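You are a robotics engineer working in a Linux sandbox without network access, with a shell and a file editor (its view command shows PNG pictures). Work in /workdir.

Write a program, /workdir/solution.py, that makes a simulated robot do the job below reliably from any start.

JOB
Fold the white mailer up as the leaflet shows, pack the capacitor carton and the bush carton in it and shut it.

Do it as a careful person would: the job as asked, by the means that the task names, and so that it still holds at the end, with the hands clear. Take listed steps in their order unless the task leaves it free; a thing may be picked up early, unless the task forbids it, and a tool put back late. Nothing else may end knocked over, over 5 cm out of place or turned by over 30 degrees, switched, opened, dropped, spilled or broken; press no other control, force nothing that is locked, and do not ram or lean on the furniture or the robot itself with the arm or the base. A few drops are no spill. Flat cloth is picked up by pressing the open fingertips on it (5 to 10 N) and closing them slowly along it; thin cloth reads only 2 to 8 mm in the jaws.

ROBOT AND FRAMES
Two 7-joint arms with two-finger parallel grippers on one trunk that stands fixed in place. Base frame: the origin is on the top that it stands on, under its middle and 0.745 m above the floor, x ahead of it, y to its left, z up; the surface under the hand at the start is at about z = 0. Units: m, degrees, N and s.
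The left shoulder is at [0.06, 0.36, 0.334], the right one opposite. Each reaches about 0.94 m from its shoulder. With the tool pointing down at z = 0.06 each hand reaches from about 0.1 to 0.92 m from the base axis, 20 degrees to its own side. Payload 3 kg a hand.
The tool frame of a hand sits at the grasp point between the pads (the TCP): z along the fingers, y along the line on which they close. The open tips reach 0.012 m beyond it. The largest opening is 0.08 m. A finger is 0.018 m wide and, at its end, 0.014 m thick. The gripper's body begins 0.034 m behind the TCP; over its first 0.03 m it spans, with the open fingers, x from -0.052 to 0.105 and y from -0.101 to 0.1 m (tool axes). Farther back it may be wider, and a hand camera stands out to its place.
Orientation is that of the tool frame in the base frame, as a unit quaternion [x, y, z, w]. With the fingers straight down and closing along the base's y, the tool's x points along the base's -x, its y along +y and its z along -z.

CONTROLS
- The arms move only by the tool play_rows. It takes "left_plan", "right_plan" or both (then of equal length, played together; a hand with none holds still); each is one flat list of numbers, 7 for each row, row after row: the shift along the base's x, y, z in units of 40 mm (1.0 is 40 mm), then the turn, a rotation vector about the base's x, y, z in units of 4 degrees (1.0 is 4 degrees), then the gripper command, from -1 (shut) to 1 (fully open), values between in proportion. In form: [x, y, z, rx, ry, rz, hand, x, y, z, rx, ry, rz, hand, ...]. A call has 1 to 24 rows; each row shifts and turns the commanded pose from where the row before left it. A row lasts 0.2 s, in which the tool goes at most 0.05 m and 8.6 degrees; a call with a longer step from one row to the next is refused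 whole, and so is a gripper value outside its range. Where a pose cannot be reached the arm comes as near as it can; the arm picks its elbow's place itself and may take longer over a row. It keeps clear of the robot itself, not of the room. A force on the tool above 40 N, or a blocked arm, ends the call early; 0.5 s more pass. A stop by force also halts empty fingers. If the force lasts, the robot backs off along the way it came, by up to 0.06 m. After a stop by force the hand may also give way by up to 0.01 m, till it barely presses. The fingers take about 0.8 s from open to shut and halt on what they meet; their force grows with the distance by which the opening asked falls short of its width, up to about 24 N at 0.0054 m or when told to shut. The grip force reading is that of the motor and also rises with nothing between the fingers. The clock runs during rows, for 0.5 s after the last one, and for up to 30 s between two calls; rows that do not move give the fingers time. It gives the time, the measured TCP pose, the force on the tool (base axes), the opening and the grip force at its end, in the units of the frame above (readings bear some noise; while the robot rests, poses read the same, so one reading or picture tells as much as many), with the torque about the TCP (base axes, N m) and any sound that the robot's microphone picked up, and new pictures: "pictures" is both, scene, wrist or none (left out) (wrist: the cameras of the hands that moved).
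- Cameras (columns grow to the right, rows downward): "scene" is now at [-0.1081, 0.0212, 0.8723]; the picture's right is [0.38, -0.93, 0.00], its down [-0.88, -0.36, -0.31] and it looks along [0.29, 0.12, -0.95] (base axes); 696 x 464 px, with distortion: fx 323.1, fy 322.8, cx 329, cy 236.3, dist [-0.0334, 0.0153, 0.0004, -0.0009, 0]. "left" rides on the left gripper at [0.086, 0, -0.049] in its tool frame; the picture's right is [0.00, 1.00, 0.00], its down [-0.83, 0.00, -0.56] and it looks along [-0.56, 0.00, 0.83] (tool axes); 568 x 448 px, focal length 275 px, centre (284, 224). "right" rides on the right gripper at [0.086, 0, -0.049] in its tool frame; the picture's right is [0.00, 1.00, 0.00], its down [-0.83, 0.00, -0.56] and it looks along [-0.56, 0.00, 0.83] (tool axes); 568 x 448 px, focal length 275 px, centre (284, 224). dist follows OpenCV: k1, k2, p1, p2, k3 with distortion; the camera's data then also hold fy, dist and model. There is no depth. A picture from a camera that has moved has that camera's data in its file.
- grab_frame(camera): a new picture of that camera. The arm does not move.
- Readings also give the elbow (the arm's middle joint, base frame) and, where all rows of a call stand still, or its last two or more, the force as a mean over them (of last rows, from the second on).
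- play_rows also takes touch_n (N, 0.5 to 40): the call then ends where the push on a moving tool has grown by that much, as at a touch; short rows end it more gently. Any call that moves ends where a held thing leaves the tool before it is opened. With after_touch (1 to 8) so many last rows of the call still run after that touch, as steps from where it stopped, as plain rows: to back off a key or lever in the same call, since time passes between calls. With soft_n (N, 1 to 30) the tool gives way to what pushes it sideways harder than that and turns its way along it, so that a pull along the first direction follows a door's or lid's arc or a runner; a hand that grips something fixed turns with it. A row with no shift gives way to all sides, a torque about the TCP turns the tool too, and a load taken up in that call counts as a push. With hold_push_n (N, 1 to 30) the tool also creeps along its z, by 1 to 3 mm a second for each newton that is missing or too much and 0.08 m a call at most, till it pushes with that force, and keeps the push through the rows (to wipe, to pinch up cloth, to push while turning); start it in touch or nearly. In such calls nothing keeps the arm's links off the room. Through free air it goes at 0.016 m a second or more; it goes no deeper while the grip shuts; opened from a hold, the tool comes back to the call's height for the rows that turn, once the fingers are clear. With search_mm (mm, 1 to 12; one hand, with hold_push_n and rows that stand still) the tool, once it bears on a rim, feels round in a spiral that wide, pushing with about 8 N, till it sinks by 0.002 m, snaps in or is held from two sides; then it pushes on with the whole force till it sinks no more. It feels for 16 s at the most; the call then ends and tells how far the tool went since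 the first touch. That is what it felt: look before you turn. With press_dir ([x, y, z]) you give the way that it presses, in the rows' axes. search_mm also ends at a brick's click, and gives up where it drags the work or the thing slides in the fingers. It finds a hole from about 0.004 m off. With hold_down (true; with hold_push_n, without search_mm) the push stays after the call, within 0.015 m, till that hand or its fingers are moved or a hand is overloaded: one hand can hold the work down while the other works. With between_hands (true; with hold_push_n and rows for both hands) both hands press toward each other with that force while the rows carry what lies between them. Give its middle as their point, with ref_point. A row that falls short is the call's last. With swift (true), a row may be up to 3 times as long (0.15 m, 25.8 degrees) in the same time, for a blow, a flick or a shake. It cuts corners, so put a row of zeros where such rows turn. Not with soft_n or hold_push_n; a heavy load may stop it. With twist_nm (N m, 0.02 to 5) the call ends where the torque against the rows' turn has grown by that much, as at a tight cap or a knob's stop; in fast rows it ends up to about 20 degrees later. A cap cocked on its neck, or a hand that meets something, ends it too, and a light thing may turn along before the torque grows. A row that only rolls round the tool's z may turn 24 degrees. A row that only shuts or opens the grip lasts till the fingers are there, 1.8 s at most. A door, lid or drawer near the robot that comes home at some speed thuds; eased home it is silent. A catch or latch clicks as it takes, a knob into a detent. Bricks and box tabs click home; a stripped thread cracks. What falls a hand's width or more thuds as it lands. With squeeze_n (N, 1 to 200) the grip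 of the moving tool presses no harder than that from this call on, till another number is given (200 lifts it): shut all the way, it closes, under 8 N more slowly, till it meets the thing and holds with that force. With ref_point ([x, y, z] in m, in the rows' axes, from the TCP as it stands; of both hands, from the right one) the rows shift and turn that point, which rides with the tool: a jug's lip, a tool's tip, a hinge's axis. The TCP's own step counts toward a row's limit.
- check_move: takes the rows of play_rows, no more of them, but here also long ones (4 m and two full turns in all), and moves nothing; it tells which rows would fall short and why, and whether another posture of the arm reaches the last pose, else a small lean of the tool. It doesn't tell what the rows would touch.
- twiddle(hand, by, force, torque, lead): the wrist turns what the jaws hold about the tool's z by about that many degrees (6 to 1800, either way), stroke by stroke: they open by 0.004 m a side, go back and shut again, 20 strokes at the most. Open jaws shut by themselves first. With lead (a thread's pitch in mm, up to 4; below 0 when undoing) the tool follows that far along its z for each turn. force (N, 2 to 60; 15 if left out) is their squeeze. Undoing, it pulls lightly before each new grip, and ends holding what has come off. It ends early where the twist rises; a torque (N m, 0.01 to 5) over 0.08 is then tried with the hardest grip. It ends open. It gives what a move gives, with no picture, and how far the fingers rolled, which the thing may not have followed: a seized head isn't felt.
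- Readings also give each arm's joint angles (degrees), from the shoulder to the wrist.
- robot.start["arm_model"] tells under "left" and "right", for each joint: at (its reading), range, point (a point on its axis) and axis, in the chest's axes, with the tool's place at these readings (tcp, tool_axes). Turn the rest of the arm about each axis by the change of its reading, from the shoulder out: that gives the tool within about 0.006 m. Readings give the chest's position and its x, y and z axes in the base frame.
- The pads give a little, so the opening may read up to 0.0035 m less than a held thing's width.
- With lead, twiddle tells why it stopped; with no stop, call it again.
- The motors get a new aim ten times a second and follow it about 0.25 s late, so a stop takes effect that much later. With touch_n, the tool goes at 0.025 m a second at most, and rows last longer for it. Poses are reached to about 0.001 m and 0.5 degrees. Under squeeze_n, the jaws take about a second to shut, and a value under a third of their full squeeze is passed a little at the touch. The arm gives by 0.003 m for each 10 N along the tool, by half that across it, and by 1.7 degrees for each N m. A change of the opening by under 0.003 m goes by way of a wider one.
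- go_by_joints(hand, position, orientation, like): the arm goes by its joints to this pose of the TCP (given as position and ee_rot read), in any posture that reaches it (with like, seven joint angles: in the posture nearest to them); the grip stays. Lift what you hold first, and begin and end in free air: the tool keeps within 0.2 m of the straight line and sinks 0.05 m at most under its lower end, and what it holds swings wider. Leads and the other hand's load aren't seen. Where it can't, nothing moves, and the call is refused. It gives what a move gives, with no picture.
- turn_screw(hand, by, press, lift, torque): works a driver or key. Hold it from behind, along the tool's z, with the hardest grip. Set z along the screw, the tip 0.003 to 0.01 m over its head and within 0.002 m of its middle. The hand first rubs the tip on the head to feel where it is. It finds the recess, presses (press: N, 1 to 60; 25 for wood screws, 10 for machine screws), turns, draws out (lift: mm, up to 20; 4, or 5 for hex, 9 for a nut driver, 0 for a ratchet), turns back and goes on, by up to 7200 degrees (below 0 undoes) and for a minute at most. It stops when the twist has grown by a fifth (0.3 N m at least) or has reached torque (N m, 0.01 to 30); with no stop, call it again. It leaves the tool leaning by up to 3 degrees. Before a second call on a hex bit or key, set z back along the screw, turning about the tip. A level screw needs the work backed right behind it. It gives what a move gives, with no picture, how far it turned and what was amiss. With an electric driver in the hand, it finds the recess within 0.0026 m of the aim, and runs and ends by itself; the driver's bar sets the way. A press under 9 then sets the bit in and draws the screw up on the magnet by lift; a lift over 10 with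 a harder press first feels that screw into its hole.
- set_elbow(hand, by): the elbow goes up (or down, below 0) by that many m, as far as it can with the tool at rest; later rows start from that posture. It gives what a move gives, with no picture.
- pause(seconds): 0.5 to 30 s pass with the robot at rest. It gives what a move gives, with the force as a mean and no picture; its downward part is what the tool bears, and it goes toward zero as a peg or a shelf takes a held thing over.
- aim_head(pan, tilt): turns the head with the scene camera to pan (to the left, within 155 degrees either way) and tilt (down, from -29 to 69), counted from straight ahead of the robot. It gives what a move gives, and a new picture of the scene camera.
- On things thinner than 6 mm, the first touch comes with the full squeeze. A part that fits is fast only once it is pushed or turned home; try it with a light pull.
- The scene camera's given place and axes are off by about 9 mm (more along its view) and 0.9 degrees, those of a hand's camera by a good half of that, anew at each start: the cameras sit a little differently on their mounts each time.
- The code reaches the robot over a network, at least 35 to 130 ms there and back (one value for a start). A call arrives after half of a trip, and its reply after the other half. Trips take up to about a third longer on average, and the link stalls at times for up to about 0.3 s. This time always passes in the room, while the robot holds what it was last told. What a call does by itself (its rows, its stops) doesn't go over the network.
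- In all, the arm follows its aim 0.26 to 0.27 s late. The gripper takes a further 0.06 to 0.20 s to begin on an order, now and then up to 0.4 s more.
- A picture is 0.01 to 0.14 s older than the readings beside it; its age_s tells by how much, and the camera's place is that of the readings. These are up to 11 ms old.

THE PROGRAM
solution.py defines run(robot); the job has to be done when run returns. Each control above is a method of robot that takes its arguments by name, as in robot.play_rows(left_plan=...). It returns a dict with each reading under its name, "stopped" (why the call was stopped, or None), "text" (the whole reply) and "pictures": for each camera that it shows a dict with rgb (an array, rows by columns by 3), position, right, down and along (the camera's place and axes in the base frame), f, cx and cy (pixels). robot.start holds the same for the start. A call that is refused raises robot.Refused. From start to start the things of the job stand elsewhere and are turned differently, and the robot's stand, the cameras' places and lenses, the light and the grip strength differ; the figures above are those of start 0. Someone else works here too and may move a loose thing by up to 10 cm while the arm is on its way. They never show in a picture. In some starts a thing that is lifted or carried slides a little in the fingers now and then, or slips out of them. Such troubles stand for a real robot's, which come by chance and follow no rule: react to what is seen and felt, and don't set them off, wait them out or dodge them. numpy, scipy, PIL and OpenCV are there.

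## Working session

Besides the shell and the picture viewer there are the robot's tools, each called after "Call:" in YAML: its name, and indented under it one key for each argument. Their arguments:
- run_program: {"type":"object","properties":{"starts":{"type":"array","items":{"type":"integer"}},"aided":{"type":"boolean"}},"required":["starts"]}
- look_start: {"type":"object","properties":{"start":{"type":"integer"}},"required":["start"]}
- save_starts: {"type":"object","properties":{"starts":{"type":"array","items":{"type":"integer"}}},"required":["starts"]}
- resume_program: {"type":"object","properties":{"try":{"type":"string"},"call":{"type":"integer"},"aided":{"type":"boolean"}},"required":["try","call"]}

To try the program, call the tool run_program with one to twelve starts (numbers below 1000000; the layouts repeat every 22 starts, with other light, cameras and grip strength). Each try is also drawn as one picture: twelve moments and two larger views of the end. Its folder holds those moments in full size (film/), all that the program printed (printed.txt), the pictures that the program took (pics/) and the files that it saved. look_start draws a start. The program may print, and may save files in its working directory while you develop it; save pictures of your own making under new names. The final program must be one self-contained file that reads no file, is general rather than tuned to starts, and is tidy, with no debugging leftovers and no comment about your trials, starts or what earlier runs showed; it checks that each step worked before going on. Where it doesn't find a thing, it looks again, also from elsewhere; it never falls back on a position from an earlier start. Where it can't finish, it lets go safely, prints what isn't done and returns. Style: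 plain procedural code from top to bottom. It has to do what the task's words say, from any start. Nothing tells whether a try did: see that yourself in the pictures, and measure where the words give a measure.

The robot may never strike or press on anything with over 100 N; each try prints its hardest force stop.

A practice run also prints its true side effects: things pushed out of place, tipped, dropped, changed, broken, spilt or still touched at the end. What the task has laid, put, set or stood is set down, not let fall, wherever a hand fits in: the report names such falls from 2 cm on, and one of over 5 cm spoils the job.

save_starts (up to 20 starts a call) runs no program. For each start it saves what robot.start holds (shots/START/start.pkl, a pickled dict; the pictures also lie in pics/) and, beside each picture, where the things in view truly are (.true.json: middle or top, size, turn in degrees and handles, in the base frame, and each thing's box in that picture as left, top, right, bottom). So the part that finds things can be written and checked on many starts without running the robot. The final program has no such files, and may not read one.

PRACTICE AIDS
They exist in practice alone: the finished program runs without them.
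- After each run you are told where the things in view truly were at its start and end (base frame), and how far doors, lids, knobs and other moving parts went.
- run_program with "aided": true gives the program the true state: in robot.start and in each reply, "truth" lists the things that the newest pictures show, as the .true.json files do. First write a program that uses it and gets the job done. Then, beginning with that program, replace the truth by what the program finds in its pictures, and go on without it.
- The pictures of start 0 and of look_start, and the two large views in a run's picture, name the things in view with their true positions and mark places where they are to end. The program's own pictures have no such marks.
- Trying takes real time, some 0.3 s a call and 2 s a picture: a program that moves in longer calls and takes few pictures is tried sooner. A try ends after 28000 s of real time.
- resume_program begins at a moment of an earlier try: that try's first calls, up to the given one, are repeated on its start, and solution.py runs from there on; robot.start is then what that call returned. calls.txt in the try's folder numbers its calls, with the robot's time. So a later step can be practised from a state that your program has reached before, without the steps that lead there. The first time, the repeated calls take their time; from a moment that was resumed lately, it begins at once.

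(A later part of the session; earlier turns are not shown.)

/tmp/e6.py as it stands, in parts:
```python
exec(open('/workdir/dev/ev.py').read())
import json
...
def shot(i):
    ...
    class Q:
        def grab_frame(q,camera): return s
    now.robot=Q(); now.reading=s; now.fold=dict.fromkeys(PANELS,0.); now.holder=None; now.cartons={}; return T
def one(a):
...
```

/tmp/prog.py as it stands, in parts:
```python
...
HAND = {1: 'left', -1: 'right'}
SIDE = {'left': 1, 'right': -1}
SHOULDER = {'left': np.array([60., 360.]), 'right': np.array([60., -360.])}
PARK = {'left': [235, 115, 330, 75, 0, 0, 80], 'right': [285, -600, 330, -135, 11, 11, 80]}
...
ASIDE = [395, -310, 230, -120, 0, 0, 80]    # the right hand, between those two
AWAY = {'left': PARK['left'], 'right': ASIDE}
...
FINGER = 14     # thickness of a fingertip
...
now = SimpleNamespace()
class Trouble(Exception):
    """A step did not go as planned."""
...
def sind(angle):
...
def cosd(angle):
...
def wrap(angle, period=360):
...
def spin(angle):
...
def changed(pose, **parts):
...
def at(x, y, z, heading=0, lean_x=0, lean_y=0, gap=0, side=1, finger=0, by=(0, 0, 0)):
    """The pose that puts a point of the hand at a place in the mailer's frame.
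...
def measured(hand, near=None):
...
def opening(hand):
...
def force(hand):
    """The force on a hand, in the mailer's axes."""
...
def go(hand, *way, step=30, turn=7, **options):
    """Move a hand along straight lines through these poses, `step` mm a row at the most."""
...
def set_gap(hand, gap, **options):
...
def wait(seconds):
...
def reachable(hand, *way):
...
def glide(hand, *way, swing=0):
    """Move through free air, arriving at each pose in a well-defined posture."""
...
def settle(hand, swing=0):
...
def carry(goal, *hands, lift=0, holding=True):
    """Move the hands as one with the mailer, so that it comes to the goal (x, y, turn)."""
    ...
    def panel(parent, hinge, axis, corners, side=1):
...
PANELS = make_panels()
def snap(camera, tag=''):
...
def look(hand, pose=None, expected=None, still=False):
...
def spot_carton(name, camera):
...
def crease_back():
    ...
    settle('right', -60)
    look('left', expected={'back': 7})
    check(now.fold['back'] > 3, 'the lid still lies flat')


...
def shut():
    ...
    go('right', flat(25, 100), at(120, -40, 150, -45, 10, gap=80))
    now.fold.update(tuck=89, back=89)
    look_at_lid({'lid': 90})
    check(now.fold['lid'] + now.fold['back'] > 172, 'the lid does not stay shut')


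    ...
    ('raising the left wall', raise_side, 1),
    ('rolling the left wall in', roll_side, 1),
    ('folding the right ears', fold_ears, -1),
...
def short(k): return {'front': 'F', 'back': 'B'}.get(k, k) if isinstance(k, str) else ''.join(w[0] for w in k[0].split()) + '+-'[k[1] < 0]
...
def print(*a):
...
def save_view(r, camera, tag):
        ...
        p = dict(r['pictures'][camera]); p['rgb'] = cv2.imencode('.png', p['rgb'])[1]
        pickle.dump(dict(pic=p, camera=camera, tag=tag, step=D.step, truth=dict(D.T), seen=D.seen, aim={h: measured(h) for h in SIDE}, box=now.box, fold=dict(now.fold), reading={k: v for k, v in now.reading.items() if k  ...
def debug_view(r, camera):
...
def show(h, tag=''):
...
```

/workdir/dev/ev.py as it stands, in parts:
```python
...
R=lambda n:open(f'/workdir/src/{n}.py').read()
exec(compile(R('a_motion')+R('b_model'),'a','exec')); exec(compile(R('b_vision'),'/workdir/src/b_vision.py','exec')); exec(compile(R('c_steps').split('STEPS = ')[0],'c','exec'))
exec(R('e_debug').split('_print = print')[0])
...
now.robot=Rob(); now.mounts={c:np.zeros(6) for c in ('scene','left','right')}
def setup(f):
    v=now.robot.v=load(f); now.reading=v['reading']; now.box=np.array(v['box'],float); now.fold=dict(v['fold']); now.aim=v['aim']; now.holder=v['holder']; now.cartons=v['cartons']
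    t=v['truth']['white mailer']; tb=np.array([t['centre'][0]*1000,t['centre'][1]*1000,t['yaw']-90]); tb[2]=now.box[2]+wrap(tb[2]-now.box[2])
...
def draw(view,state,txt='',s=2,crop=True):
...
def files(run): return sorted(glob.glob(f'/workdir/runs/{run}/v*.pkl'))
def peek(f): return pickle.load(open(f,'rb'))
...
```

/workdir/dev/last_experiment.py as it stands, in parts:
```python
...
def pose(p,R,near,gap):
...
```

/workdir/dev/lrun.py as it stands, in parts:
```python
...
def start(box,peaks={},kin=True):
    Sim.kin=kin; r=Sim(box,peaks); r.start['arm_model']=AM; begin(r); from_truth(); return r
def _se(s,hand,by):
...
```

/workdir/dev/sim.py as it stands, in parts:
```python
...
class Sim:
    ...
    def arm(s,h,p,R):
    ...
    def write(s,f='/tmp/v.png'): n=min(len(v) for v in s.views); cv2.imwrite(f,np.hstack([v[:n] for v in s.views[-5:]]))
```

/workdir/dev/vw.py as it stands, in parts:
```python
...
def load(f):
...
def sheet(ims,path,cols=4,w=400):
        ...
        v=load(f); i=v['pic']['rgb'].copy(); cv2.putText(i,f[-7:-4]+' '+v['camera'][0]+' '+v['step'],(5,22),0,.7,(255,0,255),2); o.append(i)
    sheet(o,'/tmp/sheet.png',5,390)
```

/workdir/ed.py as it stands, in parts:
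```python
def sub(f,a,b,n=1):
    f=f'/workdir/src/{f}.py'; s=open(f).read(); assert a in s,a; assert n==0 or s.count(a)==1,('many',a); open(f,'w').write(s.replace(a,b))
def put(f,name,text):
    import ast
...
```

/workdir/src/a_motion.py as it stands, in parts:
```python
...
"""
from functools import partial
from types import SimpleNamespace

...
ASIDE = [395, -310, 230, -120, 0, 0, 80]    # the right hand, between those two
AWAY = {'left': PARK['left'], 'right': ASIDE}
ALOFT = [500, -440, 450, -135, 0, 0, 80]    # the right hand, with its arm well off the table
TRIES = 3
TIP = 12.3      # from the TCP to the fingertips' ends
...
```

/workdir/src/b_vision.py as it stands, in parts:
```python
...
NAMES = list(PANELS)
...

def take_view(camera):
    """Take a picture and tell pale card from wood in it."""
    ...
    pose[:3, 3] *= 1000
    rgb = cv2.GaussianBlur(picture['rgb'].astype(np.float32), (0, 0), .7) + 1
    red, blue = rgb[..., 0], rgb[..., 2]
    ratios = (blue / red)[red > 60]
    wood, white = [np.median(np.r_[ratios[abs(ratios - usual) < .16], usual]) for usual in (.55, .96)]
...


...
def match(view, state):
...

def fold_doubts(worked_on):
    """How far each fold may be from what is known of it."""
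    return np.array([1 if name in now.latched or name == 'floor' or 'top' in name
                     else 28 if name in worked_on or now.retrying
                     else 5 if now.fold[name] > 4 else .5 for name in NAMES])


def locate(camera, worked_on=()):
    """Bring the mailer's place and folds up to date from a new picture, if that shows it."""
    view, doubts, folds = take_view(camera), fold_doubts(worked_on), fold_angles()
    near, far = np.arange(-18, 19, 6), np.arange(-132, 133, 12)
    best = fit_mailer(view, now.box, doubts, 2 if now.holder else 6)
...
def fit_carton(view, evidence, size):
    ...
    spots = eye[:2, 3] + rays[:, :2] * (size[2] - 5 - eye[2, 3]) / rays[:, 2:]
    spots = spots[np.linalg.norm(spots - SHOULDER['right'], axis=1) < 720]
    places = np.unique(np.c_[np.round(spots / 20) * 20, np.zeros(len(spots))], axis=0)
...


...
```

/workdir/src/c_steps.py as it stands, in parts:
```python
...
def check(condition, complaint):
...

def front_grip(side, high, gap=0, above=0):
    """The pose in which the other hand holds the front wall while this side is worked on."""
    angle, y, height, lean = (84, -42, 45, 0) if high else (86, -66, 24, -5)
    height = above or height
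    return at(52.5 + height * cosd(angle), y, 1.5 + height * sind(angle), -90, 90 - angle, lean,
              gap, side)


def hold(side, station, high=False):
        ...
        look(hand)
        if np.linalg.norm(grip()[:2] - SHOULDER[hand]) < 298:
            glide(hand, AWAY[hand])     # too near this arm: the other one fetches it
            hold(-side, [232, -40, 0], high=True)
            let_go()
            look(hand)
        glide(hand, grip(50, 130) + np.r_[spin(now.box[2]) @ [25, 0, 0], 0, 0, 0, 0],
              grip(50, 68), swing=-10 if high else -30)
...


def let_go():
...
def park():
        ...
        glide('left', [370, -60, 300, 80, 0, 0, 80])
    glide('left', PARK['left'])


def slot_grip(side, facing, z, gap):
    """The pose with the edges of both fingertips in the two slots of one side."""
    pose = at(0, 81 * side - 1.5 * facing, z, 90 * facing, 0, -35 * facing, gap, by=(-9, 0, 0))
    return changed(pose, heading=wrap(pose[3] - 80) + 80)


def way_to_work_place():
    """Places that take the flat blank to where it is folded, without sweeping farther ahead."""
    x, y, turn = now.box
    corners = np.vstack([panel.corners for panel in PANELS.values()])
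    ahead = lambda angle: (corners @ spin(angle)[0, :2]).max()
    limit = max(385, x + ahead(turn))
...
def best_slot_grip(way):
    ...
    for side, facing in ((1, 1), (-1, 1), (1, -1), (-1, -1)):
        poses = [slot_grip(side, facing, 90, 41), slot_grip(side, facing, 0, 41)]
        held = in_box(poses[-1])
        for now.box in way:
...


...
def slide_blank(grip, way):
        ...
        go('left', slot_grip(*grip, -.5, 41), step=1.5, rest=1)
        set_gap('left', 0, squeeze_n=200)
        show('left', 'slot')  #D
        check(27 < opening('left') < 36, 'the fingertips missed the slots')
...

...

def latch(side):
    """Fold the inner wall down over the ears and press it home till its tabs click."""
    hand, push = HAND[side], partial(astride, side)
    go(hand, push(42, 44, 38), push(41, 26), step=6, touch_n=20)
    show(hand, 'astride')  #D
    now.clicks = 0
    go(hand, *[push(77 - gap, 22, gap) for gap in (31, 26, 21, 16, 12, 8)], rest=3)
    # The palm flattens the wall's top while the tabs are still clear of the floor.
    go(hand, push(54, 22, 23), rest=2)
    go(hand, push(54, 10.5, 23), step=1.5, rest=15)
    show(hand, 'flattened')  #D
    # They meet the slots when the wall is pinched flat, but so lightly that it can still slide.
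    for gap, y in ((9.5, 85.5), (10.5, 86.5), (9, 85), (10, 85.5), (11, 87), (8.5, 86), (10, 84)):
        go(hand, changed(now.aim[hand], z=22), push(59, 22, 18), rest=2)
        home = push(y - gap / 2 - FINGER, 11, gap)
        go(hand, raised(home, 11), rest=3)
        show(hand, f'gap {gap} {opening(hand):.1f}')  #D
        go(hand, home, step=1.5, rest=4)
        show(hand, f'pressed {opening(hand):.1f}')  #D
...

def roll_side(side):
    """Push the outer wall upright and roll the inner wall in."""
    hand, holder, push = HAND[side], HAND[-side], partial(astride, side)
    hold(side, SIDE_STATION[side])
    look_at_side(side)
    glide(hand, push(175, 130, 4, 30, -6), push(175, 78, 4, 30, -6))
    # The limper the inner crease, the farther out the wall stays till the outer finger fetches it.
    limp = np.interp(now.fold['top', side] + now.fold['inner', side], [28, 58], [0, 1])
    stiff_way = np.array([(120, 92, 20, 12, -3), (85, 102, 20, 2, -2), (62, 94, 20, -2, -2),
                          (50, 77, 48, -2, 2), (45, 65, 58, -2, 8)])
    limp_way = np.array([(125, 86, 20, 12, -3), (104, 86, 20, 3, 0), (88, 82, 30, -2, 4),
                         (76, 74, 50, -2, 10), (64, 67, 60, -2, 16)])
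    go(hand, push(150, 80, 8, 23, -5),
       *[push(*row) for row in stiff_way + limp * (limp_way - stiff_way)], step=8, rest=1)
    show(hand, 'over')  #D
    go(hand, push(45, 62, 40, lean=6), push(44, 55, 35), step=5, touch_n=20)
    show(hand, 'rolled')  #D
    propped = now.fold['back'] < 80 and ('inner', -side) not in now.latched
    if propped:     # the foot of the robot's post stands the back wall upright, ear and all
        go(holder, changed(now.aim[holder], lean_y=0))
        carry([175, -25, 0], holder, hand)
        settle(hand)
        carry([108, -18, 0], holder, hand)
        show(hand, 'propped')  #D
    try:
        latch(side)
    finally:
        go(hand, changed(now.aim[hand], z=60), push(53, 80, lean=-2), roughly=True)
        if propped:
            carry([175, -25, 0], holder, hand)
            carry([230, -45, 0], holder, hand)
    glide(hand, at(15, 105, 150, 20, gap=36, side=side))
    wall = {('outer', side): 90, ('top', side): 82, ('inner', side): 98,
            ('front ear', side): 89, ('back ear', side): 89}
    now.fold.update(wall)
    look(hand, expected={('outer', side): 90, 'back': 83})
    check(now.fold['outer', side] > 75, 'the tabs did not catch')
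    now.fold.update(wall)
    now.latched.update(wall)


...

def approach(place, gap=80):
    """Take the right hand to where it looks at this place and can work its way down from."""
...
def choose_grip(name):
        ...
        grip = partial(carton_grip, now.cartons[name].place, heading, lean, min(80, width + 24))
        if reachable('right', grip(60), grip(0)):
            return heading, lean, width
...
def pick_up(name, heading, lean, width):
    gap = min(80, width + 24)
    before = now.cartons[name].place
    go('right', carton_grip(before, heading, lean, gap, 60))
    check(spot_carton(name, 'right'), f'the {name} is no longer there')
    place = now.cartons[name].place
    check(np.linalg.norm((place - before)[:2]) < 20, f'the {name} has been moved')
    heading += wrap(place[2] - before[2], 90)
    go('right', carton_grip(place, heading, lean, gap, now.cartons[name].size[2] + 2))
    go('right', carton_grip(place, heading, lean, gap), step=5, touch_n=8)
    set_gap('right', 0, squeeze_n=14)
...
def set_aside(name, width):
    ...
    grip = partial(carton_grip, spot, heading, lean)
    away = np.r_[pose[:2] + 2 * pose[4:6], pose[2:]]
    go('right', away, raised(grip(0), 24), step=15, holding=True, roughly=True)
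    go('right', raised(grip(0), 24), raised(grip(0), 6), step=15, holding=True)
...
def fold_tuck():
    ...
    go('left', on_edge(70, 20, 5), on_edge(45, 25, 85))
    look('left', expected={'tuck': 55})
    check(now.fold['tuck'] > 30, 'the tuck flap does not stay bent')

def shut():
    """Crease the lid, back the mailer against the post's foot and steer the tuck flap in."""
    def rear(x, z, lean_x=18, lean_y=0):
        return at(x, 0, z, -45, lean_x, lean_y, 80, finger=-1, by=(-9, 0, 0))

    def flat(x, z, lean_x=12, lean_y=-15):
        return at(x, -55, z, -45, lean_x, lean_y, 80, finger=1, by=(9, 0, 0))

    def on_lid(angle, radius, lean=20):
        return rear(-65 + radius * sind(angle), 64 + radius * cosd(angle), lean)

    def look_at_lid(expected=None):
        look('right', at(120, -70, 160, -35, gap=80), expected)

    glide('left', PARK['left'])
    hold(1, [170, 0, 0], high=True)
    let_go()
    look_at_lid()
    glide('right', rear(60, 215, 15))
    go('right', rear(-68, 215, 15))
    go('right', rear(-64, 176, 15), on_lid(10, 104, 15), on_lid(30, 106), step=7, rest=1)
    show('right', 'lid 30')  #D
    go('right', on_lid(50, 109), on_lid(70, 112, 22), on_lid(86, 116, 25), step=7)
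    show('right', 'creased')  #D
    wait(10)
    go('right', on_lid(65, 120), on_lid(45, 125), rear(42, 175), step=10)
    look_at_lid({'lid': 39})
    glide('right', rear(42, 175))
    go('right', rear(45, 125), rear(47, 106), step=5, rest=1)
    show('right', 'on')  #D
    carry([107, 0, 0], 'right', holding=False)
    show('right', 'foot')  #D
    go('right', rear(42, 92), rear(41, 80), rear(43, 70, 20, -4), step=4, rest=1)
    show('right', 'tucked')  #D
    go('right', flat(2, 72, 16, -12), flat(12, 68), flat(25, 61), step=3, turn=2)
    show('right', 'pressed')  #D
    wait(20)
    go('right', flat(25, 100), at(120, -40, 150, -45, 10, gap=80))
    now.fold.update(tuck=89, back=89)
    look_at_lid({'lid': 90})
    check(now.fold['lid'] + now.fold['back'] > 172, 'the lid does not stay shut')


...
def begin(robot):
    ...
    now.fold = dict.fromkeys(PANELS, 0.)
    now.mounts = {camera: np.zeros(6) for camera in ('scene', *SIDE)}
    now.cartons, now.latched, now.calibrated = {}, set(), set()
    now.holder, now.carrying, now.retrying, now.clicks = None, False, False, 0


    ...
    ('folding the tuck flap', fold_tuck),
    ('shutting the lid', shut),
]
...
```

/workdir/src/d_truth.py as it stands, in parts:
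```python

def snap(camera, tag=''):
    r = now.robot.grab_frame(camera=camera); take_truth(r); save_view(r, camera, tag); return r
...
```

```bash
cd /workdir && cat > /tmp/p.py <<'E'
from ed import *
sub('a_motion','from functools import partial\n','from contextlib import suppress\nfrom functools import partial\n')
sub('a_motion',"AWAY = {'left': PARK['left'], 'right': ASIDE}\n",'')
sub('a_motion','TRIES = 3','TRIES = 4')
put('c_steps','front_grip','''def front_grip(side, high, gap=0, above=0):
    """The pose in which the other hand holds the front wall while this side is worked on."""
    angle, y, height, lean = (84, -42, 45, 0) if high else (86, -66, 24, -5)
    height = above or height
    cramped = 303 - np.linalg.norm(at(55, y, 0, side=side)[:2] - SHOULDER[HAND[-side]])
    return at(52.5 + height * cosd(angle), y, 1.5 + height * sind(angle), -90, 90 - angle,
              lean + np.clip(cramped / 4.5, 0, 20), gap, side)
''')
sub('c_steps','''        if np.linalg.norm(grip()[:2] - SHOULDER[hand]) < 298:
            glide(hand, AWAY[hand])     # too near this arm: the other one fetches it
            hold(-side, [232, -40, 0], high=True)
            let_go()
            look(hand)
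''','')
put('c_steps','astride','''def astride(side, y, z, gap=36, lean=0, x=-2, heading=0):
    """The pose with the back of the inner finger here and the other finger farther out."""
    return at(x, y, z, heading, max(0, lean - 4) / 2, lean, gap, side, finger=1, by=(0, FINGER, 0))


def press(hand, start, end):
    """Bear on a wall's top with the palm, which drags it inward on the way between two poses."""
    go(hand, changed(now.aim[hand], z=start[2]), start, rest=4)
    z = 13
    for share in (.6, .8, 1):
        go(hand, changed(start + share * (end - start), z=z), step=1.5, rest=3)
        show(hand, f'press {z:.1f} {opening(hand):.1f}')  #D
        z += max(-3, .3 * (force(hand)[2] - 26))
''')
put('c_steps','latch','''def latch(side):
    """Fold the inner wall down over the ears and press it home till its tabs click."""
    hand, push = HAND[side], partial(astride, side)
    go(hand, push(42, 44, 38), push(41, 26), step=6, touch_n=20)
    show(hand, 'astride')  #D
    now.clicks = 0
    go(hand, *[push(77 - gap, 22, gap) for gap in (31, 26, 21, 16, 12, 8)], rest=3)
    # The wall's top is flattened while the tabs are still clear of the floor. They meet the
    # slots when the wall is pinched flat, but so lightly that it can still slide.
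    for gap, y in ((9, 67), (10, 67.5), (8, 67.5), (9.5, 65.5), (11, 67.5), (6.5, 68.5)):
        with suppress(Trouble):
            press(hand, push(59, 22, 26), push(53, 22, 26))
        with suppress(Trouble):
            press(hand, push(y, 22, gap, lean=1), push(y, 22, gap, lean=-2))
        if now.clicks:
            return
    check(now.retrying, 'the tabs did not click')   # they may be home from the try before
''')
put('c_steps','roll_side','''def roll_side(side):
    """Push the outer wall upright and roll the inner wall in."""
    hand, holder, push = HAND[side], HAND[-side], partial(astride, side)
    hold(side, SIDE_STATION[side])
    look_at_side(side)
    # The limper the inner crease, the farther out the wall stays till the outer finger fetches it.
    limp = np.interp(now.fold['top', side] + now.fold['inner', side], [28, 58], [0, 1])
    stiff_way = np.array([(120, 92, 20, -3, 12, -10), (85, 102, 20, -2, 2, -7),
                          (62, 94, 20, -2, -2, -7), (50, 77, 48, 2, -2, 0), (45, 65, 58, 8, -2, 0)])
    limp_way = np.array([(125, 86, 20, -3, 12, -10), (104, 86, 20, 0, 3, 0),
                         (88, 82, 30, 4, -2, 0), (76, 74, 50, 10, -2, 0), (64, 67, 60, 16, -2, 0)])
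    glide(hand, push(175, 130, 4, -6, 30, -21), push(175, 78, 4, -6, 30, -21))
    now.fold['inner', side] = 85
    go(hand, push(150, 80, 8, -5, 23, -17),
       *[push(*row) for row in stiff_way + limp * (limp_way - stiff_way)], step=8, roughly=True)
    show(hand, 'over')  #D
    go(hand, push(45, 62, 40, lean=6), push(44, 55, 35), step=5, touch_n=20)
    show(hand, 'rolled')  #D
    propped = now.fold['back'] < 80 and ('inner', -side) not in now.latched
    if propped:     # the foot of the robot's post stands the back wall upright, ear and all
        go(holder, changed(now.aim[holder], lean_y=0))
        carry([175, -25, 0], holder, hand)
        settle(hand)
        carry([108, -18, 0], holder, hand)
        show(hand, 'propped')  #D
    try:
        latch(side)
    finally:
        go(hand, changed(now.aim[hand], z=max(20, now.aim[hand][2]), gap=36), rest=3)
        go(hand, changed(now.aim[hand], z=60), push(53, 80, lean=-2, heading=-7), roughly=True)
        if propped:
            carry([175, -25, 0], holder, hand)
            carry([230, -45, 0], holder, hand)
    glide(hand, at(15, 105, 150, 20, gap=36, side=side))
    wall = {('outer', side): 90, ('top', side): 85, ('inner', side): 95,
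            ('front ear', side): 89, ('back ear', side): 89}
    now.fold.update(wall)
    look(hand, expected={('outer', side): 90, 'back': 83})
    check(now.fold['outer', side] > 75, 'the tabs did not catch')
    now.fold.update(wall)
    now.latched.update(wall)
''')
# slots
sub('c_steps','''        poses = [slot_grip(side, facing, 90, 41), slot_grip(side, facing, 0, 41)]
''','''        poses = [slot_grip(side, facing, 90, 41), slot_grip(side, facing, -10, 41)]
''')
sub('c_steps','''        set_gap('left', 0, squeeze_n=200)
        show('left', 'slot')''','''        check(measured('left')[2] < now.aim['left'][2] + 1.6 + force('left')[2], 'out of reach')
        set_gap('left', 0, squeeze_n=200)
        show('left', 'slot')''') if 0 else None
# cartons
sub('c_steps','''def approach(place, gap=80):''','''def drawn_away(pose):
    """A pose that is farther out of the corner between the robot's post and its left arm."""
    return np.r_[pose[:2] + 2 * pose[4:6] + [max(0, 90 - pose[0] - 2 * pose[4]), 0], pose[2:]]


def approach(place, gap=80):''')
sub('c_steps',"if reachable('right', grip(60), grip(0)):","if reachable('right', grip(60), grip(-4), grip(24), drawn_away(grip(24))):")
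sub('c_steps',"""    away = np.r_[pose[:2] + 2 * pose[4:6], pose[2:]]
    go('right', away, raised""","""    go('right', drawn_away(pose), raised""")
sub('c_steps','''    gap = min(80, width + 24)
    before = now.cartons[name].place
    go('right', carton_grip(before, heading, lean, gap, 60))
    check(spot_carton(name, 'right'), f'the {name} is no longer there')
    place = now.cartons[name].place
    check(np.linalg.norm((place - before)[:2]) < 20, f'the {name} has been moved')
    heading += wrap(place[2] - before[2], 90)
    go('right', carton_grip(place, heading, lean, gap, now.cartons[name].size[2] + 2))
''','''    gap, place, height = min(80, width + 24), now.cartons[name].place, now.cartons[name].size[2]
    go('right', carton_grip(place, heading, lean, gap, 60))
    if lean == 0 and not now.retrying:
        check(spot_carton(name, 'right') and np.hypot(*(now.cartons[name].place - place)[:2]) < 12,
              f'the {name} is not seen where it was')
    go('right', carton_grip(place, heading, lean, gap, height + 2))
''')
# shut
sub('c_steps','''    glide('left', PARK['left'])
    hold(1, [170, 0, 0], high=True)
    let_go()
    look_at_lid()
    glide('right', rear(60, 215, 15))
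    go('right', rear(-68, 215, 15))
    go('right', rear(-64, 176, 15), on_lid(10, 104, 15), on_lid(30, 106), step=7, rest=1)
    show('right', 'lid 30')  #D
    go('right', on_lid(50, 109), on_lid(70, 112, 22), on_lid(86, 116, 25), step=7)
    show('right', 'creased')  #D
    wait(10)
    go('right', on_lid(65, 120), on_lid(45, 125), rear(42, 175), step=10)
    look_at_lid({'lid': 39})
''','''    look_at_lid()
''')
sub('c_steps','''def shut():
    """Crease the lid, back the mailer against the post's foot and steer the tuck flap in."""
    def rear(x, z, lean_x=18, lean_y=0):
        return at(x, 0, z, -45, lean_x, lean_y, 80, finger=-1, by=(-9, 0, 0))

''','''def rear(x, z, lean_x=18, lean_y=0):
    """The pose with the rear edge of one fingertip here, in the mailer's middle plane."""
    return at(x, 0, z, -45, lean_x, lean_y, 80, finger=-1, by=(-9, 0, 0))


def look_at_lid(expected=None):
    look('right', at(120, -70, 160, -35, gap=80), expected)


def draw_near():
    """Slide the mailer toward the post by its right wall, which the bent tuck flap leaves free."""
    grip = partial(at, 38, -85, lean_x=25, gap=40)
    glide('left', PARK['left'])
    look_at_lid()
    glide('right', grip(110))
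    go('right', grip(70), grip(45), step=5, touch_n=12)
    set_gap('right', 0, squeeze_n=12)
    check(6 < opening('right') < 14, 'the right hand did not get hold of the wall')
    carry([170, 0, 0], 'right')
    show('right', 'drawn')  #D
    set_gap('right', 40, squeeze_n=200)
    go('right', grip(110))


def crease_lid():
    """Pull the lid far forward by its top edge, so that it stays half shut."""
    def on_lid(angle, radius, lean=20):
        return rear(-65 + radius * sind(angle), 64 + radius * cosd(angle), lean)

    look_at_lid()
    if now.fold['lid'] < 30:
        glide('right', rear(60, 215, 15))
        go('right', rear(-68, 215, 15))
        go('right', rear(-64, 176, 15), on_lid(10, 104, 15), on_lid(30, 106), step=7, rest=1)
        show('right', 'lid 30')  #D
        go('right', on_lid(50, 109), on_lid(70, 112, 22), on_lid(86, 116, 25), step=7)
        show('right', 'creased')  #D
        wait(10)
        go('right', on_lid(65, 120), on_lid(45, 125), rear(42, 175), step=10)
        look_at_lid({'lid': 44})
    check(now.fold['lid'] > 28, 'the lid does not stay forward')


def shut():
    """Back the mailer against the post's foot, steer the tuck flap in and press the lid down."""
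''')
sub('c_steps','''    def on_lid(angle, radius, lean=20):
        return rear(-65 + radius * sind(angle), 64 + radius * cosd(angle), lean)

    def look_at_lid(expected=None):
        look('right', at(120, -70, 160, -35, gap=80), expected)

''','')
sub('c_steps',"""    carry([107, 0, 0], 'right', holding=False)
""","""    ahead = spin(now.box[2])[:, 0]
    carry(now.box + ahead * (107 - ahead @ now.box), 'right', holding=False)
""")
sub('c_steps',"""    ('shutting the lid', shut),""","""    ('drawing the mailer near', draw_near),
    ('creasing the lid', crease_lid),
    ('shutting the lid', shut),""")
sub('c_steps',"look('left', expected={'tuck': 55})","look('left', expected={'tuck': 58})")
sub('c_steps',"""    look('left', expected={'tuck': 58})""","""    now.fold['lid'] = 8
    look('left', expected={'tuck': 58})""")
# vision
sub('b_vision','''def take_view(camera):''','''def colour_gains(camera, rgb):
    """What takes out a camera's colour cast, judged by the robot's white arms or grey fingers."""
    scene = camera == 'scene'
    pixels = cv2.blur(rgb, (5, 5))[0 if scene else -8:].reshape(-1, 3) + 1.
    pixels = pixels[pixels.max(1) <= max(245, np.percentile(pixels.max(1), 20))]
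    white = np.median(pixels[pixels[:, 2] >= np.percentile(pixels[:, 2], 92 if scene else 50)], 0)
    return np.float32(([1.02, 1, .95] if scene else [1.05, 1, .89]) / white * white[1])


def take_view(camera):''')
sub('b_vision','''(0, 0), .7) + 1
''','''(0, 0), .7)
    rgb = np.clip(rgb * now.gains[camera], 4 * rgb - 765, 255) + 1      # glare stays white
''')
sub('c_steps',"""    now.mounts = {camera: np.zeros(6) for camera in ('scene', *SIDE)}
""","""    now.mounts = {camera: np.zeros(6) for camera in ('scene', *SIDE)}
    now.gains = {camera: colour_gains(camera, robot.start['pictures'][camera]['rgb'])
                 for camera in now.mounts}
""")
sub('d_truth','def snap(',"def colour_gains(*a): return 1\ndef snap(")
E
PYTHONPATH=. python3 /tmp/p.py
sed -i "s/r.start\['arm_model'\]=AM;/r.start['arm_model']=AM; r.start['pictures']={c:{'rgb':0} for c in ('scene','left','right')};/" /tmp/lrun.py; cp /tmp/lrun.py dev/
python3 - <<'E'
s=open('/workdir/dev/ev.py').read()
s=s.replace("def setup(f):\n","import functools\n@functools.cache\ndef gains(st):\n    P=pickle.load(open(f'/workdir/shots/{st}/start.pkl','rb'))['pictures']; return {c:colour_gains(c,P[c]['rgb']) if os.environ.get('G','1')=='1' else np.float32(1) for c in P}\ndef setup(f):\n    st=int(f.split('_start')[1].split('/')[0]); now.gains=gains(st) if st<62 else pickle.load(open(os.path.dirname(f)+'/s01.pkl','rb'))[0]['gains']\n")
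open('/workdir/dev/ev.py','w').write(s)
E
sed -i "s/now.robot=Q();/now.gains=gains(i); now.robot=Q();/; s/range(22))+glob.glob(.*'))/range(62)))/" /tmp/e6.py; tail -1 /tmp/e6.py
for g in 0 1; do G=$g python3 /tmp/e7.py '12[34]*' '11[56]*' | head -5 | cut -c1-700; done; python3 /tmp/e6.py
```

```text
print('; '.join(Pool(2).map(one,list(range(62)))))
false:; 123.14.23rC 0.66 [-5 31 2]; 123.14.24rC 0.66 [-5 31 2]; 124.12.03sC 0.58 [-360  72  57]; 124.12.03sB 0.66 [468 672 -20]; 124.12.06sC 0.58 [-354  87  45]; 124.12.06sB 0.66 [468 672 -20]; 124.12.48rC 0.64 [-6 36 -3]; 124.12.49rC 0.63 [-6 36 1]; 124.20.48rC 0.64 [-32  4 -3]; 124.20.49rC 0.64 [-32  4 -3]; 115.1.01sB 0.57 [-430 -115 -13]; 115.1.02sB 0.57 [-430 -115 -13]; 115.1.05sB 0.57 [-430 -115 -13]
missed:; 123.14.19rC 0.00 [999 999 -81]; 123.14.24rB 0.00 [999 999 -81]; 124.0.12rC 0.58 [ 18 -15 -1]; 124.0.15rC 0.56 [ 18 -15 -1]; 124.0.18rC 0.57 [ 18 -15 -1]; 124.12.44rC 0.00 [999 999 -81]; 124.12.49rB 0.00 [999 999 -81]; 124.19.12rC 0.69 [ 2 -2 -2]; 124.19.15rC 0.38 [ 10 10 -36]; 124.20.44rC 0.00 [999 999 -81]; 124.20.49rB 0.00 [999 999 -81]; 124.6.08rC 0.00 [999 999 -81]; 124.6.09rC 0.00 [999 999 -81]; 124.6.12rC 0.00 [999 999 -81]; 124.6.13rC 0.00 [999 999 -81]; 124.6.16rC 0.00 [999 999 -81]; 124.6.17rC 0.00 [999 999 -81]; 124.6.20rC 0.00 [999 999 -81]; 124.6.21rC 0.00 [999 999 -81]; 124.6.24rC 0.00 [999 999 -81]; 124.6.25rC 0.00 [999 999 -81]; 124.6.28rC 0.00 [999 999 -81]; 124.6.29
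close 77 [ 3.   2.   1.   7.4  5.   1.  18.  15.   2. ] [56.8 71.7 83.7] t 0.25862717628479004
off:; 123.14.22rC 0.76 [-8 9 0]; 123.14.27rB 0.84 [-8 9 0]; 124.0.12rC 0.58 [ 18 -15 -1]; 124.0.18rC 0.57 [ 18 -15 -1]; 124.12.47rC 0.75 [-8 12 1]; 124.12.52rB 0.74 [-9 12 0]
near false [0.52, 0.52, 0.52, 0.53, 0.53, 0.54, 0.54, 0.54]
false:; 123.14.23rC 0.66 [-5 31 2]; 123.14.24rC 0.66 [-5 31 2]; 124.12.03sC 0.59 [-358  79  45]; 124.12.03sB 0.66 [468 672 -20]; 124.12.06sC 0.60 [-358  79  45]; 124.12.06sB 0.66 [468 672 -20]; 124.12.48rC 0.64 [-6 36 -3]; 124.12.49rC 0.63 [-2 30 3]; 124.20.48rC 0.64 [-32  4 -3]; 124.20.49rC 0.64 [-32  4 -3]; 124.7.03sC 0.58 [-379 -32  79]; 124.7.06sC 0.58 [-379 -32  79]; 115.1.01sB 0.57 [-430 -115 -13]; 115.1.02sB 0.57 [-430 -115 -13]; 115.1.05sB 0.57 [-430 -115 -13]
missed:; 123.14.19rC 0.00 [999 999 -81]; 123.14.24rB 0.00 [999 999 -81]; 124.0.12rC 0.58 [ 18 -15 -1]; 124.0.15rC 0.56 [ 18 -15 -1]; 124.0.18rC 0.57 [ 18 -15 -1]; 124.12.44rC 0.00 [999 999 -81]; 124.12.46rC 0.68 [ 4 -3 -1]; 124.12.49rB 0.00 [999 999 -81]; 124.19.12rC 0.69 [ 2 -2 -2]; 124.19.15rC 0.38 [ 1 13 0]; 124.20.44rC 0.00 [999 999 -81]; 124.20.49rB 0.00 [999 999 -81]; 116.19.12rC 0.67 [ 2 -1 -2]
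close 96 [ 4.  2.  1.  7.  5.  1. 18. 15.  2.] [56.4 71.6 82.2] t 0.4667332172393799
off:; 123.14.22rC 0.76 [-8 9 0]; 123.14.27rB 0.83 [-8 9 0]; 124.0.12rC 0.58 [ 18 -15 -1]; 124.0.15rC 0.56 [ 18 -15 -1]; 124.0.18rC 0.57 [ 18 -15 -1]; 124.12.47rC 0.74 [-8 12 1]; 124.12.52rB 0.74 [-10 13  0]
near false [0.51, 0.51, 0.51, 0.52, 0.52, 0.54, 0.54, 0.54]
0 s 12 0.79; 1 s 20 0.53; 2 s 13 0.65; 3 s 9 0.69; 4 s 5 0.80; 5 s 9 0.74; 6 s 1 0.63; 7 s 4 0.55; 8 s 8 0.58; 9 s 11 0.53; 10 s 7 0.62; 11 s 3 0.60; 12 s 18 0.57; 13 s 10 0.61; 14 s 20 0.52; 15 s 7 0.62; 16 s 8 0.85; 17 s 7 0.57; 18 s 9 0.53; 19 s 14 0.70; 20 s 15 0.50; 21 s 14 0.69; 22 s 7 0.85; 23 s 14 0.54; 24 s 18 0.69; 25 s 31 0.59; 26 s 7 0.77; 27 s 8 0.77; 28 s 2 0.64; 29 s 21 0.59; 30 s 7 0.71; 31 s 13 0.53; 32 s 22 0.63; 33 s 15 0.62; 34 s 26 0.60; 35 s 9 0.59; 36 s 6 0.53; 37 s 30 0.60; 38 s 15 0.82; 39 s 16 0.61; 40 s 6 0.58; 41 s 8 0.67; 42 s 13 0.58; 43 s 2 0.64; 44 s 8 0.79; 45 s 1 0.49; 46 s 6 0.62; 47 s 24 0.66; 48 s 5 0.77; 49 s 20 0.75; 50 s 7 0.65; 51 s 10 0.57; 52 s 4 0.63; 53 s 8 0.56; 54 s 6 0.62; 55 s 5 0.62; 56 s 4 0.60; 57 s 9 0.60; 58 s 14 0.53; 59 s 7 0.71; 60 s 13 0.79; 61 s 11 0.59
```

```bash
cd /workdir && cat > /tmp/p.py <<'E'
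from ed import *
sub('b_vision',"spots = spots[np.linalg.norm(spots - SHOULDER['right'], axis=1) < 720]","spots = spots[(np.linalg.norm(spots - SHOULDER['right'], axis=1) < 720) & (spots[:, 0] < 490)]")
put('b_vision','fold_doubts','''def fold_doubts(worked_on):
    """How far each fold may be from what is known of it."""
    def doubt(name, parent):
        if name in now.latched or name == 'floor' or 'top' in name:
            return 1
        if name in worked_on or now.retrying:
            return 28
        return 5 if max(now.fold[name], now.fold[parent]) > 4 else .5

    return np.array([doubt(name, panel.parent) for name, panel in PANELS.items()])
''')
E
PYTHONPATH=. python3 /tmp/p.py
cat > /tmp/e9.py <<'E'
exec(open('/workdir/dev/ev.py').read())
def one(f):
    p=peek(f)
    if isinstance(p['tag'],str) or p['step'][:4] in ('meas','find','clea'): return
    v,w=setup(f); now.mounts=v['mounts']; ex=v['tag'] or {}; now.retrying=p.get('retrying',0)
    now.latched=p.get('latched') or {(k,sd) for sd in (1,-1) for k in ('outer','top','inner','front ear','back ear') if now.fold['top',sd]>75 and ('outer',sd) not in ex}
    if os.environ.get('X'): g={**globals(),**locals()}; exec(os.environ['X'],g); ex=g['ex']
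    t0=time.time(); locate(v['camera'],ex); s=L[-1][1].state; t=time.time()-t0; e=s[:3]-v['tb']; fe=s[3:20]-v['tf']; m=match(w,s)[::-1]
    txt=f"{f[14:-4].replace('_start','.').replace('/v0','.')} {v['camera'][0]} {v['step'][:4]}{v['step'][-9:]} e{e} m{m[0]:.2f} "+' '.join(f'{short(k)}={a:.0f}/{b:.0f}' for k,a,b in zip(NAMES,s[3:20],v['tf']) if abs(a-b)>5)
    bad=np.abs(e[:2]).max()>2.5 or abs(e[2])>1.3 or np.abs(fe).max()>6 or m[0]<.6 or 'X' in os.environ
    return txt.replace('  ',' '),bad,e,t,m,draw(w,s,txt[:12]) if bad else None
from multiprocessing import Pool
fs=[f for r in sys.argv[1:] for f in (glob.glob('/workdir/runs/%s_start%s/v0%s.pkl'%tuple(r.split('.'))) if '.' in r else files(r))]
r=[x for x in Pool(2).map(one,fs) if x]
for x in r:
    if x[1]: print(x[0])
print(len(r),'sd',np.std([x[2] for x in r],0),'med',np.median(np.abs([x[2] for x in r]),0),'t',np.mean([x[3] for x in r]),'m',np.percentile([x[4][0]*100 for x in r],[0,5,25,50]))
o=[x[5] for x in r if x[1]]
if o: sheet(o[:12],'/tmp/sheet.png',4 if len(o)>3 else 3,400)
E
python3 /tmp/e9.py '124*'; echo latch-check; X="sd=1 if 'left' in v['step'] else -1; now.fold.update({('outer',sd):90,('top',sd):85,('inner',sd):95,('front ear',sd):89,('back ear',sd):89}); ex=[('outer',sd),'back']" python3 /tmp/e9.py 124.2.42 124.2.44 124.4.48 124.4.50; echo retry;  X="sd=1 if 'left' in v['step'] else -1; now.fold.update({('outer',sd):43,('top',sd):0,('inner',sd):85}); now.retrying=1" python3 /tmp/e9.py '124.2.4[1-4]' '124.4.4[7-9]' 124.4.50 '124.7.3[4-7]'
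```

```text
124.12.25 l creaback wall e[2. 0.9 0. ] m0.84 B=5/12
124.12.34 l rollt wall in e[ 0.5 0.1 -0.1] m0.63 i+=105/98
124.12.35 l foldight ears e[1.2 0. 0. ] m0.71 t+=82/89 i+=98/90
124.12.36 r foldight ears e[ 0.9 -1.1 -0.1] m0.87 t+=82/89 i+=98/90
124.12.37 r foldight ears e[ 0.7 -2.5 -0.1] m0.80 t+=82/89 i+=98/90
124.12.38 r raisight wall e[ 0.1 -1.4 -0. ] m0.84 t+=82/89 i+=98/90
124.12.39 r raisight wall e[-0.4 -1.  0.1] m0.85 t+=82/89 i+=98/90
124.12.40 r rollt wall in e[-1. -0.6 0.1] m0.85 t+=82/89 i+=98/90
124.12.41 r rollt wall in e[ 0.6 -1.6 -0. ] m0.74 t+=82/89 i+=98/91 i-=106/99
124.12.42 l packor carton e[1.1 1.3 0.6] m0.72 t+=82/89 i+=98/91
124.12.43 r packor carton e[ 0.6 0.2 -0.4] m0.75 t+=82/89 i+=98/91
124.12.48 r packsh carton e[ 1. -0.3 -0.3] m0.78 t+=82/89 i+=98/91
124.12.53 l foldight wing e[ 1.7 -0.7 -0.2] m0.82 t+=82/89 i+=98/91
124.12.54 r foldight wing e[0.6 0.6 0.2] m0.74 t+=82/89 i+=98/91
124.12.55 r foldight wing e[0.7 0.9 0. ] m0.72 t+=82/88 i+=98/91
124.12.56 r foldleft wing e[0.8 0. 0.1] m0.71 t+=82/88 i+=98/91
124.12.57 l foldleft wing e[ 1. -0.6 -0.2] m0.74 t+=82/88 i+=98/91
124.12.58 l foldleft wing e[ 1.1 -0.6 -0.1] m0.69 t+=82/88 i+=98/91
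124.12.60 l foldtuck flap e[0.5 0.2 0.3] m0.66 t+=82/88 i+=98/91
124.12.61 l foldtuck flap e[0.6 0.3 0.1] m0.70 t+=82/88 i+=98/91
124.12.62 r shutg the lid e[ 0.6 -0.4 -0.2] m0.80 lid=1/8 t+=82/88
124.12.63 r shutg the lid e[ 1.1 -0.5 -0.2] m0.73 lid=0/7 t+=82/88
124.12.64 r shutg the lid e[ 1.4 -2.1 0.1] m0.77 lid=-1/5 t+=82/88 i+=98/91
124.2.25 l creaback wall e[ 0.3 1.5 -0.5] m0.85 B=7/14
124.2.34 l rollt wall in e[0.1 0.1 0.4] m0.75 i+=105/99
124.2.41 l rollt wall in e[-0.9 -0.5 -0.1] m0.50 t+=82/88 i+=98/91 t-=1/39 i-=36/70
124.2.42 r rollt wall in e[ 0.5 -5.4 -0.1] m0.70 t+=82/88 fe-=88/82 o-=67/50 t-=1/39 i-=53/70
124.2.43 l rollt wall in e[-0.4 -0.8 -0.1] m0.69 t+=82/88 i+=98/91 t-=1/39 i-=54/70
124.2.44 r rollt wall in e[ 0. -5. -0.] m0.69 t+=82/88 o-=76/50 t-=1/39
124.20.13 l placthe blank e[-1.6 3.2 -1. ] m0.89 
124.20.25 l creaback wall e[-0.3 2. -0.9] m0.80 B=5/12
124.20.29 l foldleft ears e[-0.1 3.  0. ] m0.76 lid=1/8
124.20.30 l foldleft ears e[-0.1 2.4 -0. ] m0.77 B=68/62 lid=-3/8
124.20.34 l rollt wall in e[ 1.2 1.4 -0.9] m0.76 i+=105/98
124.20.37 r foldight ears e[ 1. -3.  0.1] m0.77 
124.20.41 r rollt wall in e[ 0.8 -0.5 -0.2] m0.73 i-=106/99
124.20.54 r foldight wing e[ 0.9 0.3 -0. ] m0.72 lid=1/7
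124.20.62 r shutg the lid e[ 1.2 -1.1 -0.1] m0.77 lid=1/9
124.20.63 r shutg the lid e[ 1.3 -0.5 -0.3] m0.83 lid=0/5 tuck=61/44
124.20.65 r shutg the lid e[ 0.4 -0.8 -0.3] m0.80 lid=85/92 tuck=80/87
124.4.19 l placthe blank e[-0.9 -3.1 0.3] m0.88 
124.4.38 l creaback wall e[0.1 1.7 0.1] m0.84 B=5/12
124.4.47 r rollt wall in e[ 0.7 -1.1 0.4] m0.48 F=85/60 fe+=86/80 t+=-0/38 i+=30/72
124.4.48 l rollt wall in e[-0.3 -0.8 0.5] m0.47 o+=90/49 t+=-0/38 i+=52/72
124.4.49 r rollt wall in e[ 2.8 -0.3 0.3] m0.74 o+=66/47 t+=0/38
124.4.50 l rollt wall in e[ 0.6 -0.5 -0.1] m0.54 o+=70/47 t+=0/38 i+=84/72
124.7.22 l raisront wall e[ 2.6 -0.6 0.1] m0.83 
124.7.25 l creaback wall e[0.6 1.5 0.1] m0.76 B=5/12
124.7.34 r rollt wall in e[ 1.4 -1.5 -0.5] m0.68 o+=55/46 i+=52/63
158 sd [0.9 1.3 0.3] med [0.8 0.8 0.2] t 0.26185612738886965 m [47.3 67.6 75.6 82.6]
latch-check
124.2.42 r rollt wall in e[ 0.5 -5.8 -0.1] m0.65 t+=82/88 fe-=89/82 be-=89/81 o-=73/50 t-=85/39 i-=102/70
124.2.44 r rollt wall in e[ 0.1 -5.3 -0. ] m0.67 t+=82/88 fe-=89/82 be-=89/81 o-=73/50 t-=85/39 i-=103/70
124.4.48 l rollt wall in e[0.5 0.6 0.4] m0.57 fe+=86/80 be+=89/74 t+=85/38 i+=95/72
124.4.50 l rollt wall in e[0.7 1.6 0.1] m0.56 fe+=88/79 be+=89/74 t+=85/38 i+=95/72
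4 sd [0.2 3.4 0.2] med [0.5 3.5 0.1] t 1.0656036734580994 m [56.5 56.6 57.1 61.1]
retry
124.2.41 l rollt wall in e[-0.8 -0.3 0.1] m0.83 tuck=-5/0 t+=82/88 i+=98/91 o-=59/42 t-=0/39 i-=99/70
124.2.42 r rollt wall in e[-0.1 -2.2 0.1] m0.77 t+=82/88 fe-=88/82 t-=0/39 i-=86/70
124.2.43 l rollt wall in e[-0.3 -0.7 0. ] m0.80 t+=82/88 i+=98/91 o-=59/68 t-=0/39 i-=99/70
124.2.44 r rollt wall in e[-0.9 -1.6 -0. ] m0.79 t+=82/88 t-=0/39 i-=86/70
124.4.47 r rollt wall in e[ 0.7 -1.  0.5] m0.74 o+=64/49 t+=0/38 i+=94/72
124.4.49 r rollt wall in e[ 1.2 -0.5 0.1] m0.76 o+=63/47 t+=0/38 i+=94/72
124.4.48 l rollt wall in e[ 1.5 -1.  0.2] m0.77 t+=0/38 i+=100/72
124.4.50 l rollt wall in e[ 1.4 -0.8 -0.2] m0.75 t+=0/38 i+=100/72
124.7.35 l rollt wall in e[0.8 0.1 0.1] m0.82 
124.7.34 r rollt wall in e[ 0.8 -1.1 -0.2] m0.69 
124.7.36 r rollt wall in e[ 0.5 -1.6 -0.6] m0.70 
124.7.37 l rollt wall in e[ 0.6 -0.6 -0.1] m0.82 
12 sd [0.8 0.6 0.2] med [0.8 0.9 0.1] t 0.8861250281333923 m [69.3 69.5 74.9 77.2]
```

```bash
cd /workdir && cat > /tmp/p.py <<'E'
from ed import *
sub('c_steps','''        if now.clicks:
            return
    check(now.retrying, 'the tabs did not click')   # they may be home from the try before
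''','''        if now.clicks:
            return now.fold.update(finished_side(side))
    raise Trouble('the tabs did not click')
''')
sub('c_steps','''def latch(side):''','''def finished_side(side):
    return {('outer', side): 90, ('top', side): 87, ('inner', side): 93,
            ('front ear', side): 89, ('back ear', side): 89}


def latch(side):''')
sub('c_steps','''    hold(side, SIDE_STATION[side])
    look_at_side(side)
    # The limper''','''    if now.fold['top', side] > 80:
        return
    hold(side, SIDE_STATION[side])
    look_at_side(side)
    # The limper''') if 0 else None
sub('c_steps','''    wall = {('outer', side): 90, ('top', side): 85, ('inner', side): 95,
            ('front ear', side): 89, ('back ear', side): 89}
    now.fold.update(wall)
    look(hand, expected={('outer', side): 90, 'back': 83})
    check(now.fold['outer', side] > 75, 'the tabs did not catch')
    now.fold.update(wall)
    now.latched.update(wall)
''','''

def close_side(side):
    """Roll a side wall in, unless its tabs have already clicked, and see that it stays."""
    if now.fold['top', side] < 60:
        roll_side(side)
    look(HAND[side], expected={('outer', side): 90, 'back': 83})
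    if now.fold['outer', side] < 75:
        now.fold.update({('outer', side): 47, ('top', side): 0, ('inner', side): 95})
        raise Trouble('the tabs did not catch')
    now.fold.update(finished_side(side))
    now.latched.update(finished_side(side))
''')
sub('c_steps',"wall in', roll_side,","wall in', close_side,",0)
sub('c_steps',"now.fold.update(tuck=89, back=89)","now.fold['tuck'] = 88")
sub('c_steps',"now.fold['back'] > 172","now.fold['back'] > 168")
sub('c_steps',"look('left', expected={'back': 7})","look('left', expected={'back': 6})")
sub('c_steps',"check(now.fold['back'] > 3, 'the lid still lies flat')","check(now.fold['back'] > 2, 'the lid still lies flat')")
sub('e_debug',"holder=now.holder)","holder=now.holder, latched=set(now.latched), retrying=now.retrying)")
E
PYTHONPATH=. python3 /tmp/p.py; ./mk.py truth out=/tmp/prog.py; python3 /tmp/k.py 8 22 2>&1 | cut -c1-150
```

```text
8 folding the left ears
   fold_ears 343 glide(hand, back(74, 117, 80, -7, -4,  | Lpole=14 [70, 15, -14, 159, -2, 5]
9 raising the left wall
Traceback (most recent call last):
  File "/tmp/k.py", line 43, in <module>
    f(*a)
    ~^^^^
  File "<string>", line 894, in close_side
  File "<string>", line 881, in roll_side
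  File "<string>", line 852, in latch
Trouble: the tabs did not click
```

```bash
cd /workdir && cat >> /tmp/lrun.py <<'E'
_press=press
def press(*a): _press(*a); now.clicks=2
E
cp /tmp/lrun.py dev/; python3 /tmp/k.py 10 22 2>&1 | cut -c1-150
```

```text
10 rolling the left wall in
11 folding the right ears
   hold 40 glide(hand, grip(50, 130) + np.r_[spin | Ldev=-18 [4, 14, 46, 155, -14, 14]
   hold 45 carry(station, hand) | Lpole=14 [28, 13, 16, 171, -23, -6]
12 raising the right wall
13 rolling the right wall in
14 packing the capacitor carton
   pick_up 566 go('right', carton_grip(place, heading | Rleaf=-16 [54, -47, 0, 158, 0, 69]
   pick_up 570 go('right', carton_grip(place, heading | Rleaf=-36 [54, -47, 0, 158, 0, 69]
   pick_up 571 go('right', carton_grip(place, heading | Rleaf=-46 [54, -47, 0, 158, 0, 69]
   pick_up 576 go('right', carton_grip(place, heading | Rleaf=-34 [54, -47, 0, 158, 0, 69]
   pack 653 glide('right', [375, -450, 90, -110, 0 | Rleaf=-55 [54, -47, 0, 158, 0, 69]
15 packing the bush carton
   pack 653 glide('right', [375, -450, 90, -110, 0 | Rleaf=-55 [54, -47, 0, 158, 0, 69]
16 folding the right wing
17 folding the left wing
   hold 40 glide(hand, grip(50, 130) + np.r_[spin | gap:blo/bul=14 [58, -24, 0, 158, 0, 46]
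   fold_wing 681 go(hand, outer(-52, 116, 118, 88, 16,  | gap:bod/blo=7 [114, 5, -53, 151, 48, 39]
18 folding the tuck flap
19 drawing the mailer near
20 creasing the lid
   crease_lid 770 go('right', rear(-64, 176, 15), on_lid | Rpost=1 [54, -47, 0, 158, 0, 69]
21 shutting the lid
```

```bash
cd /workdir && ./mk.py debug limit=6 && python3 -c "import solution"
```

```text
(no output)
```

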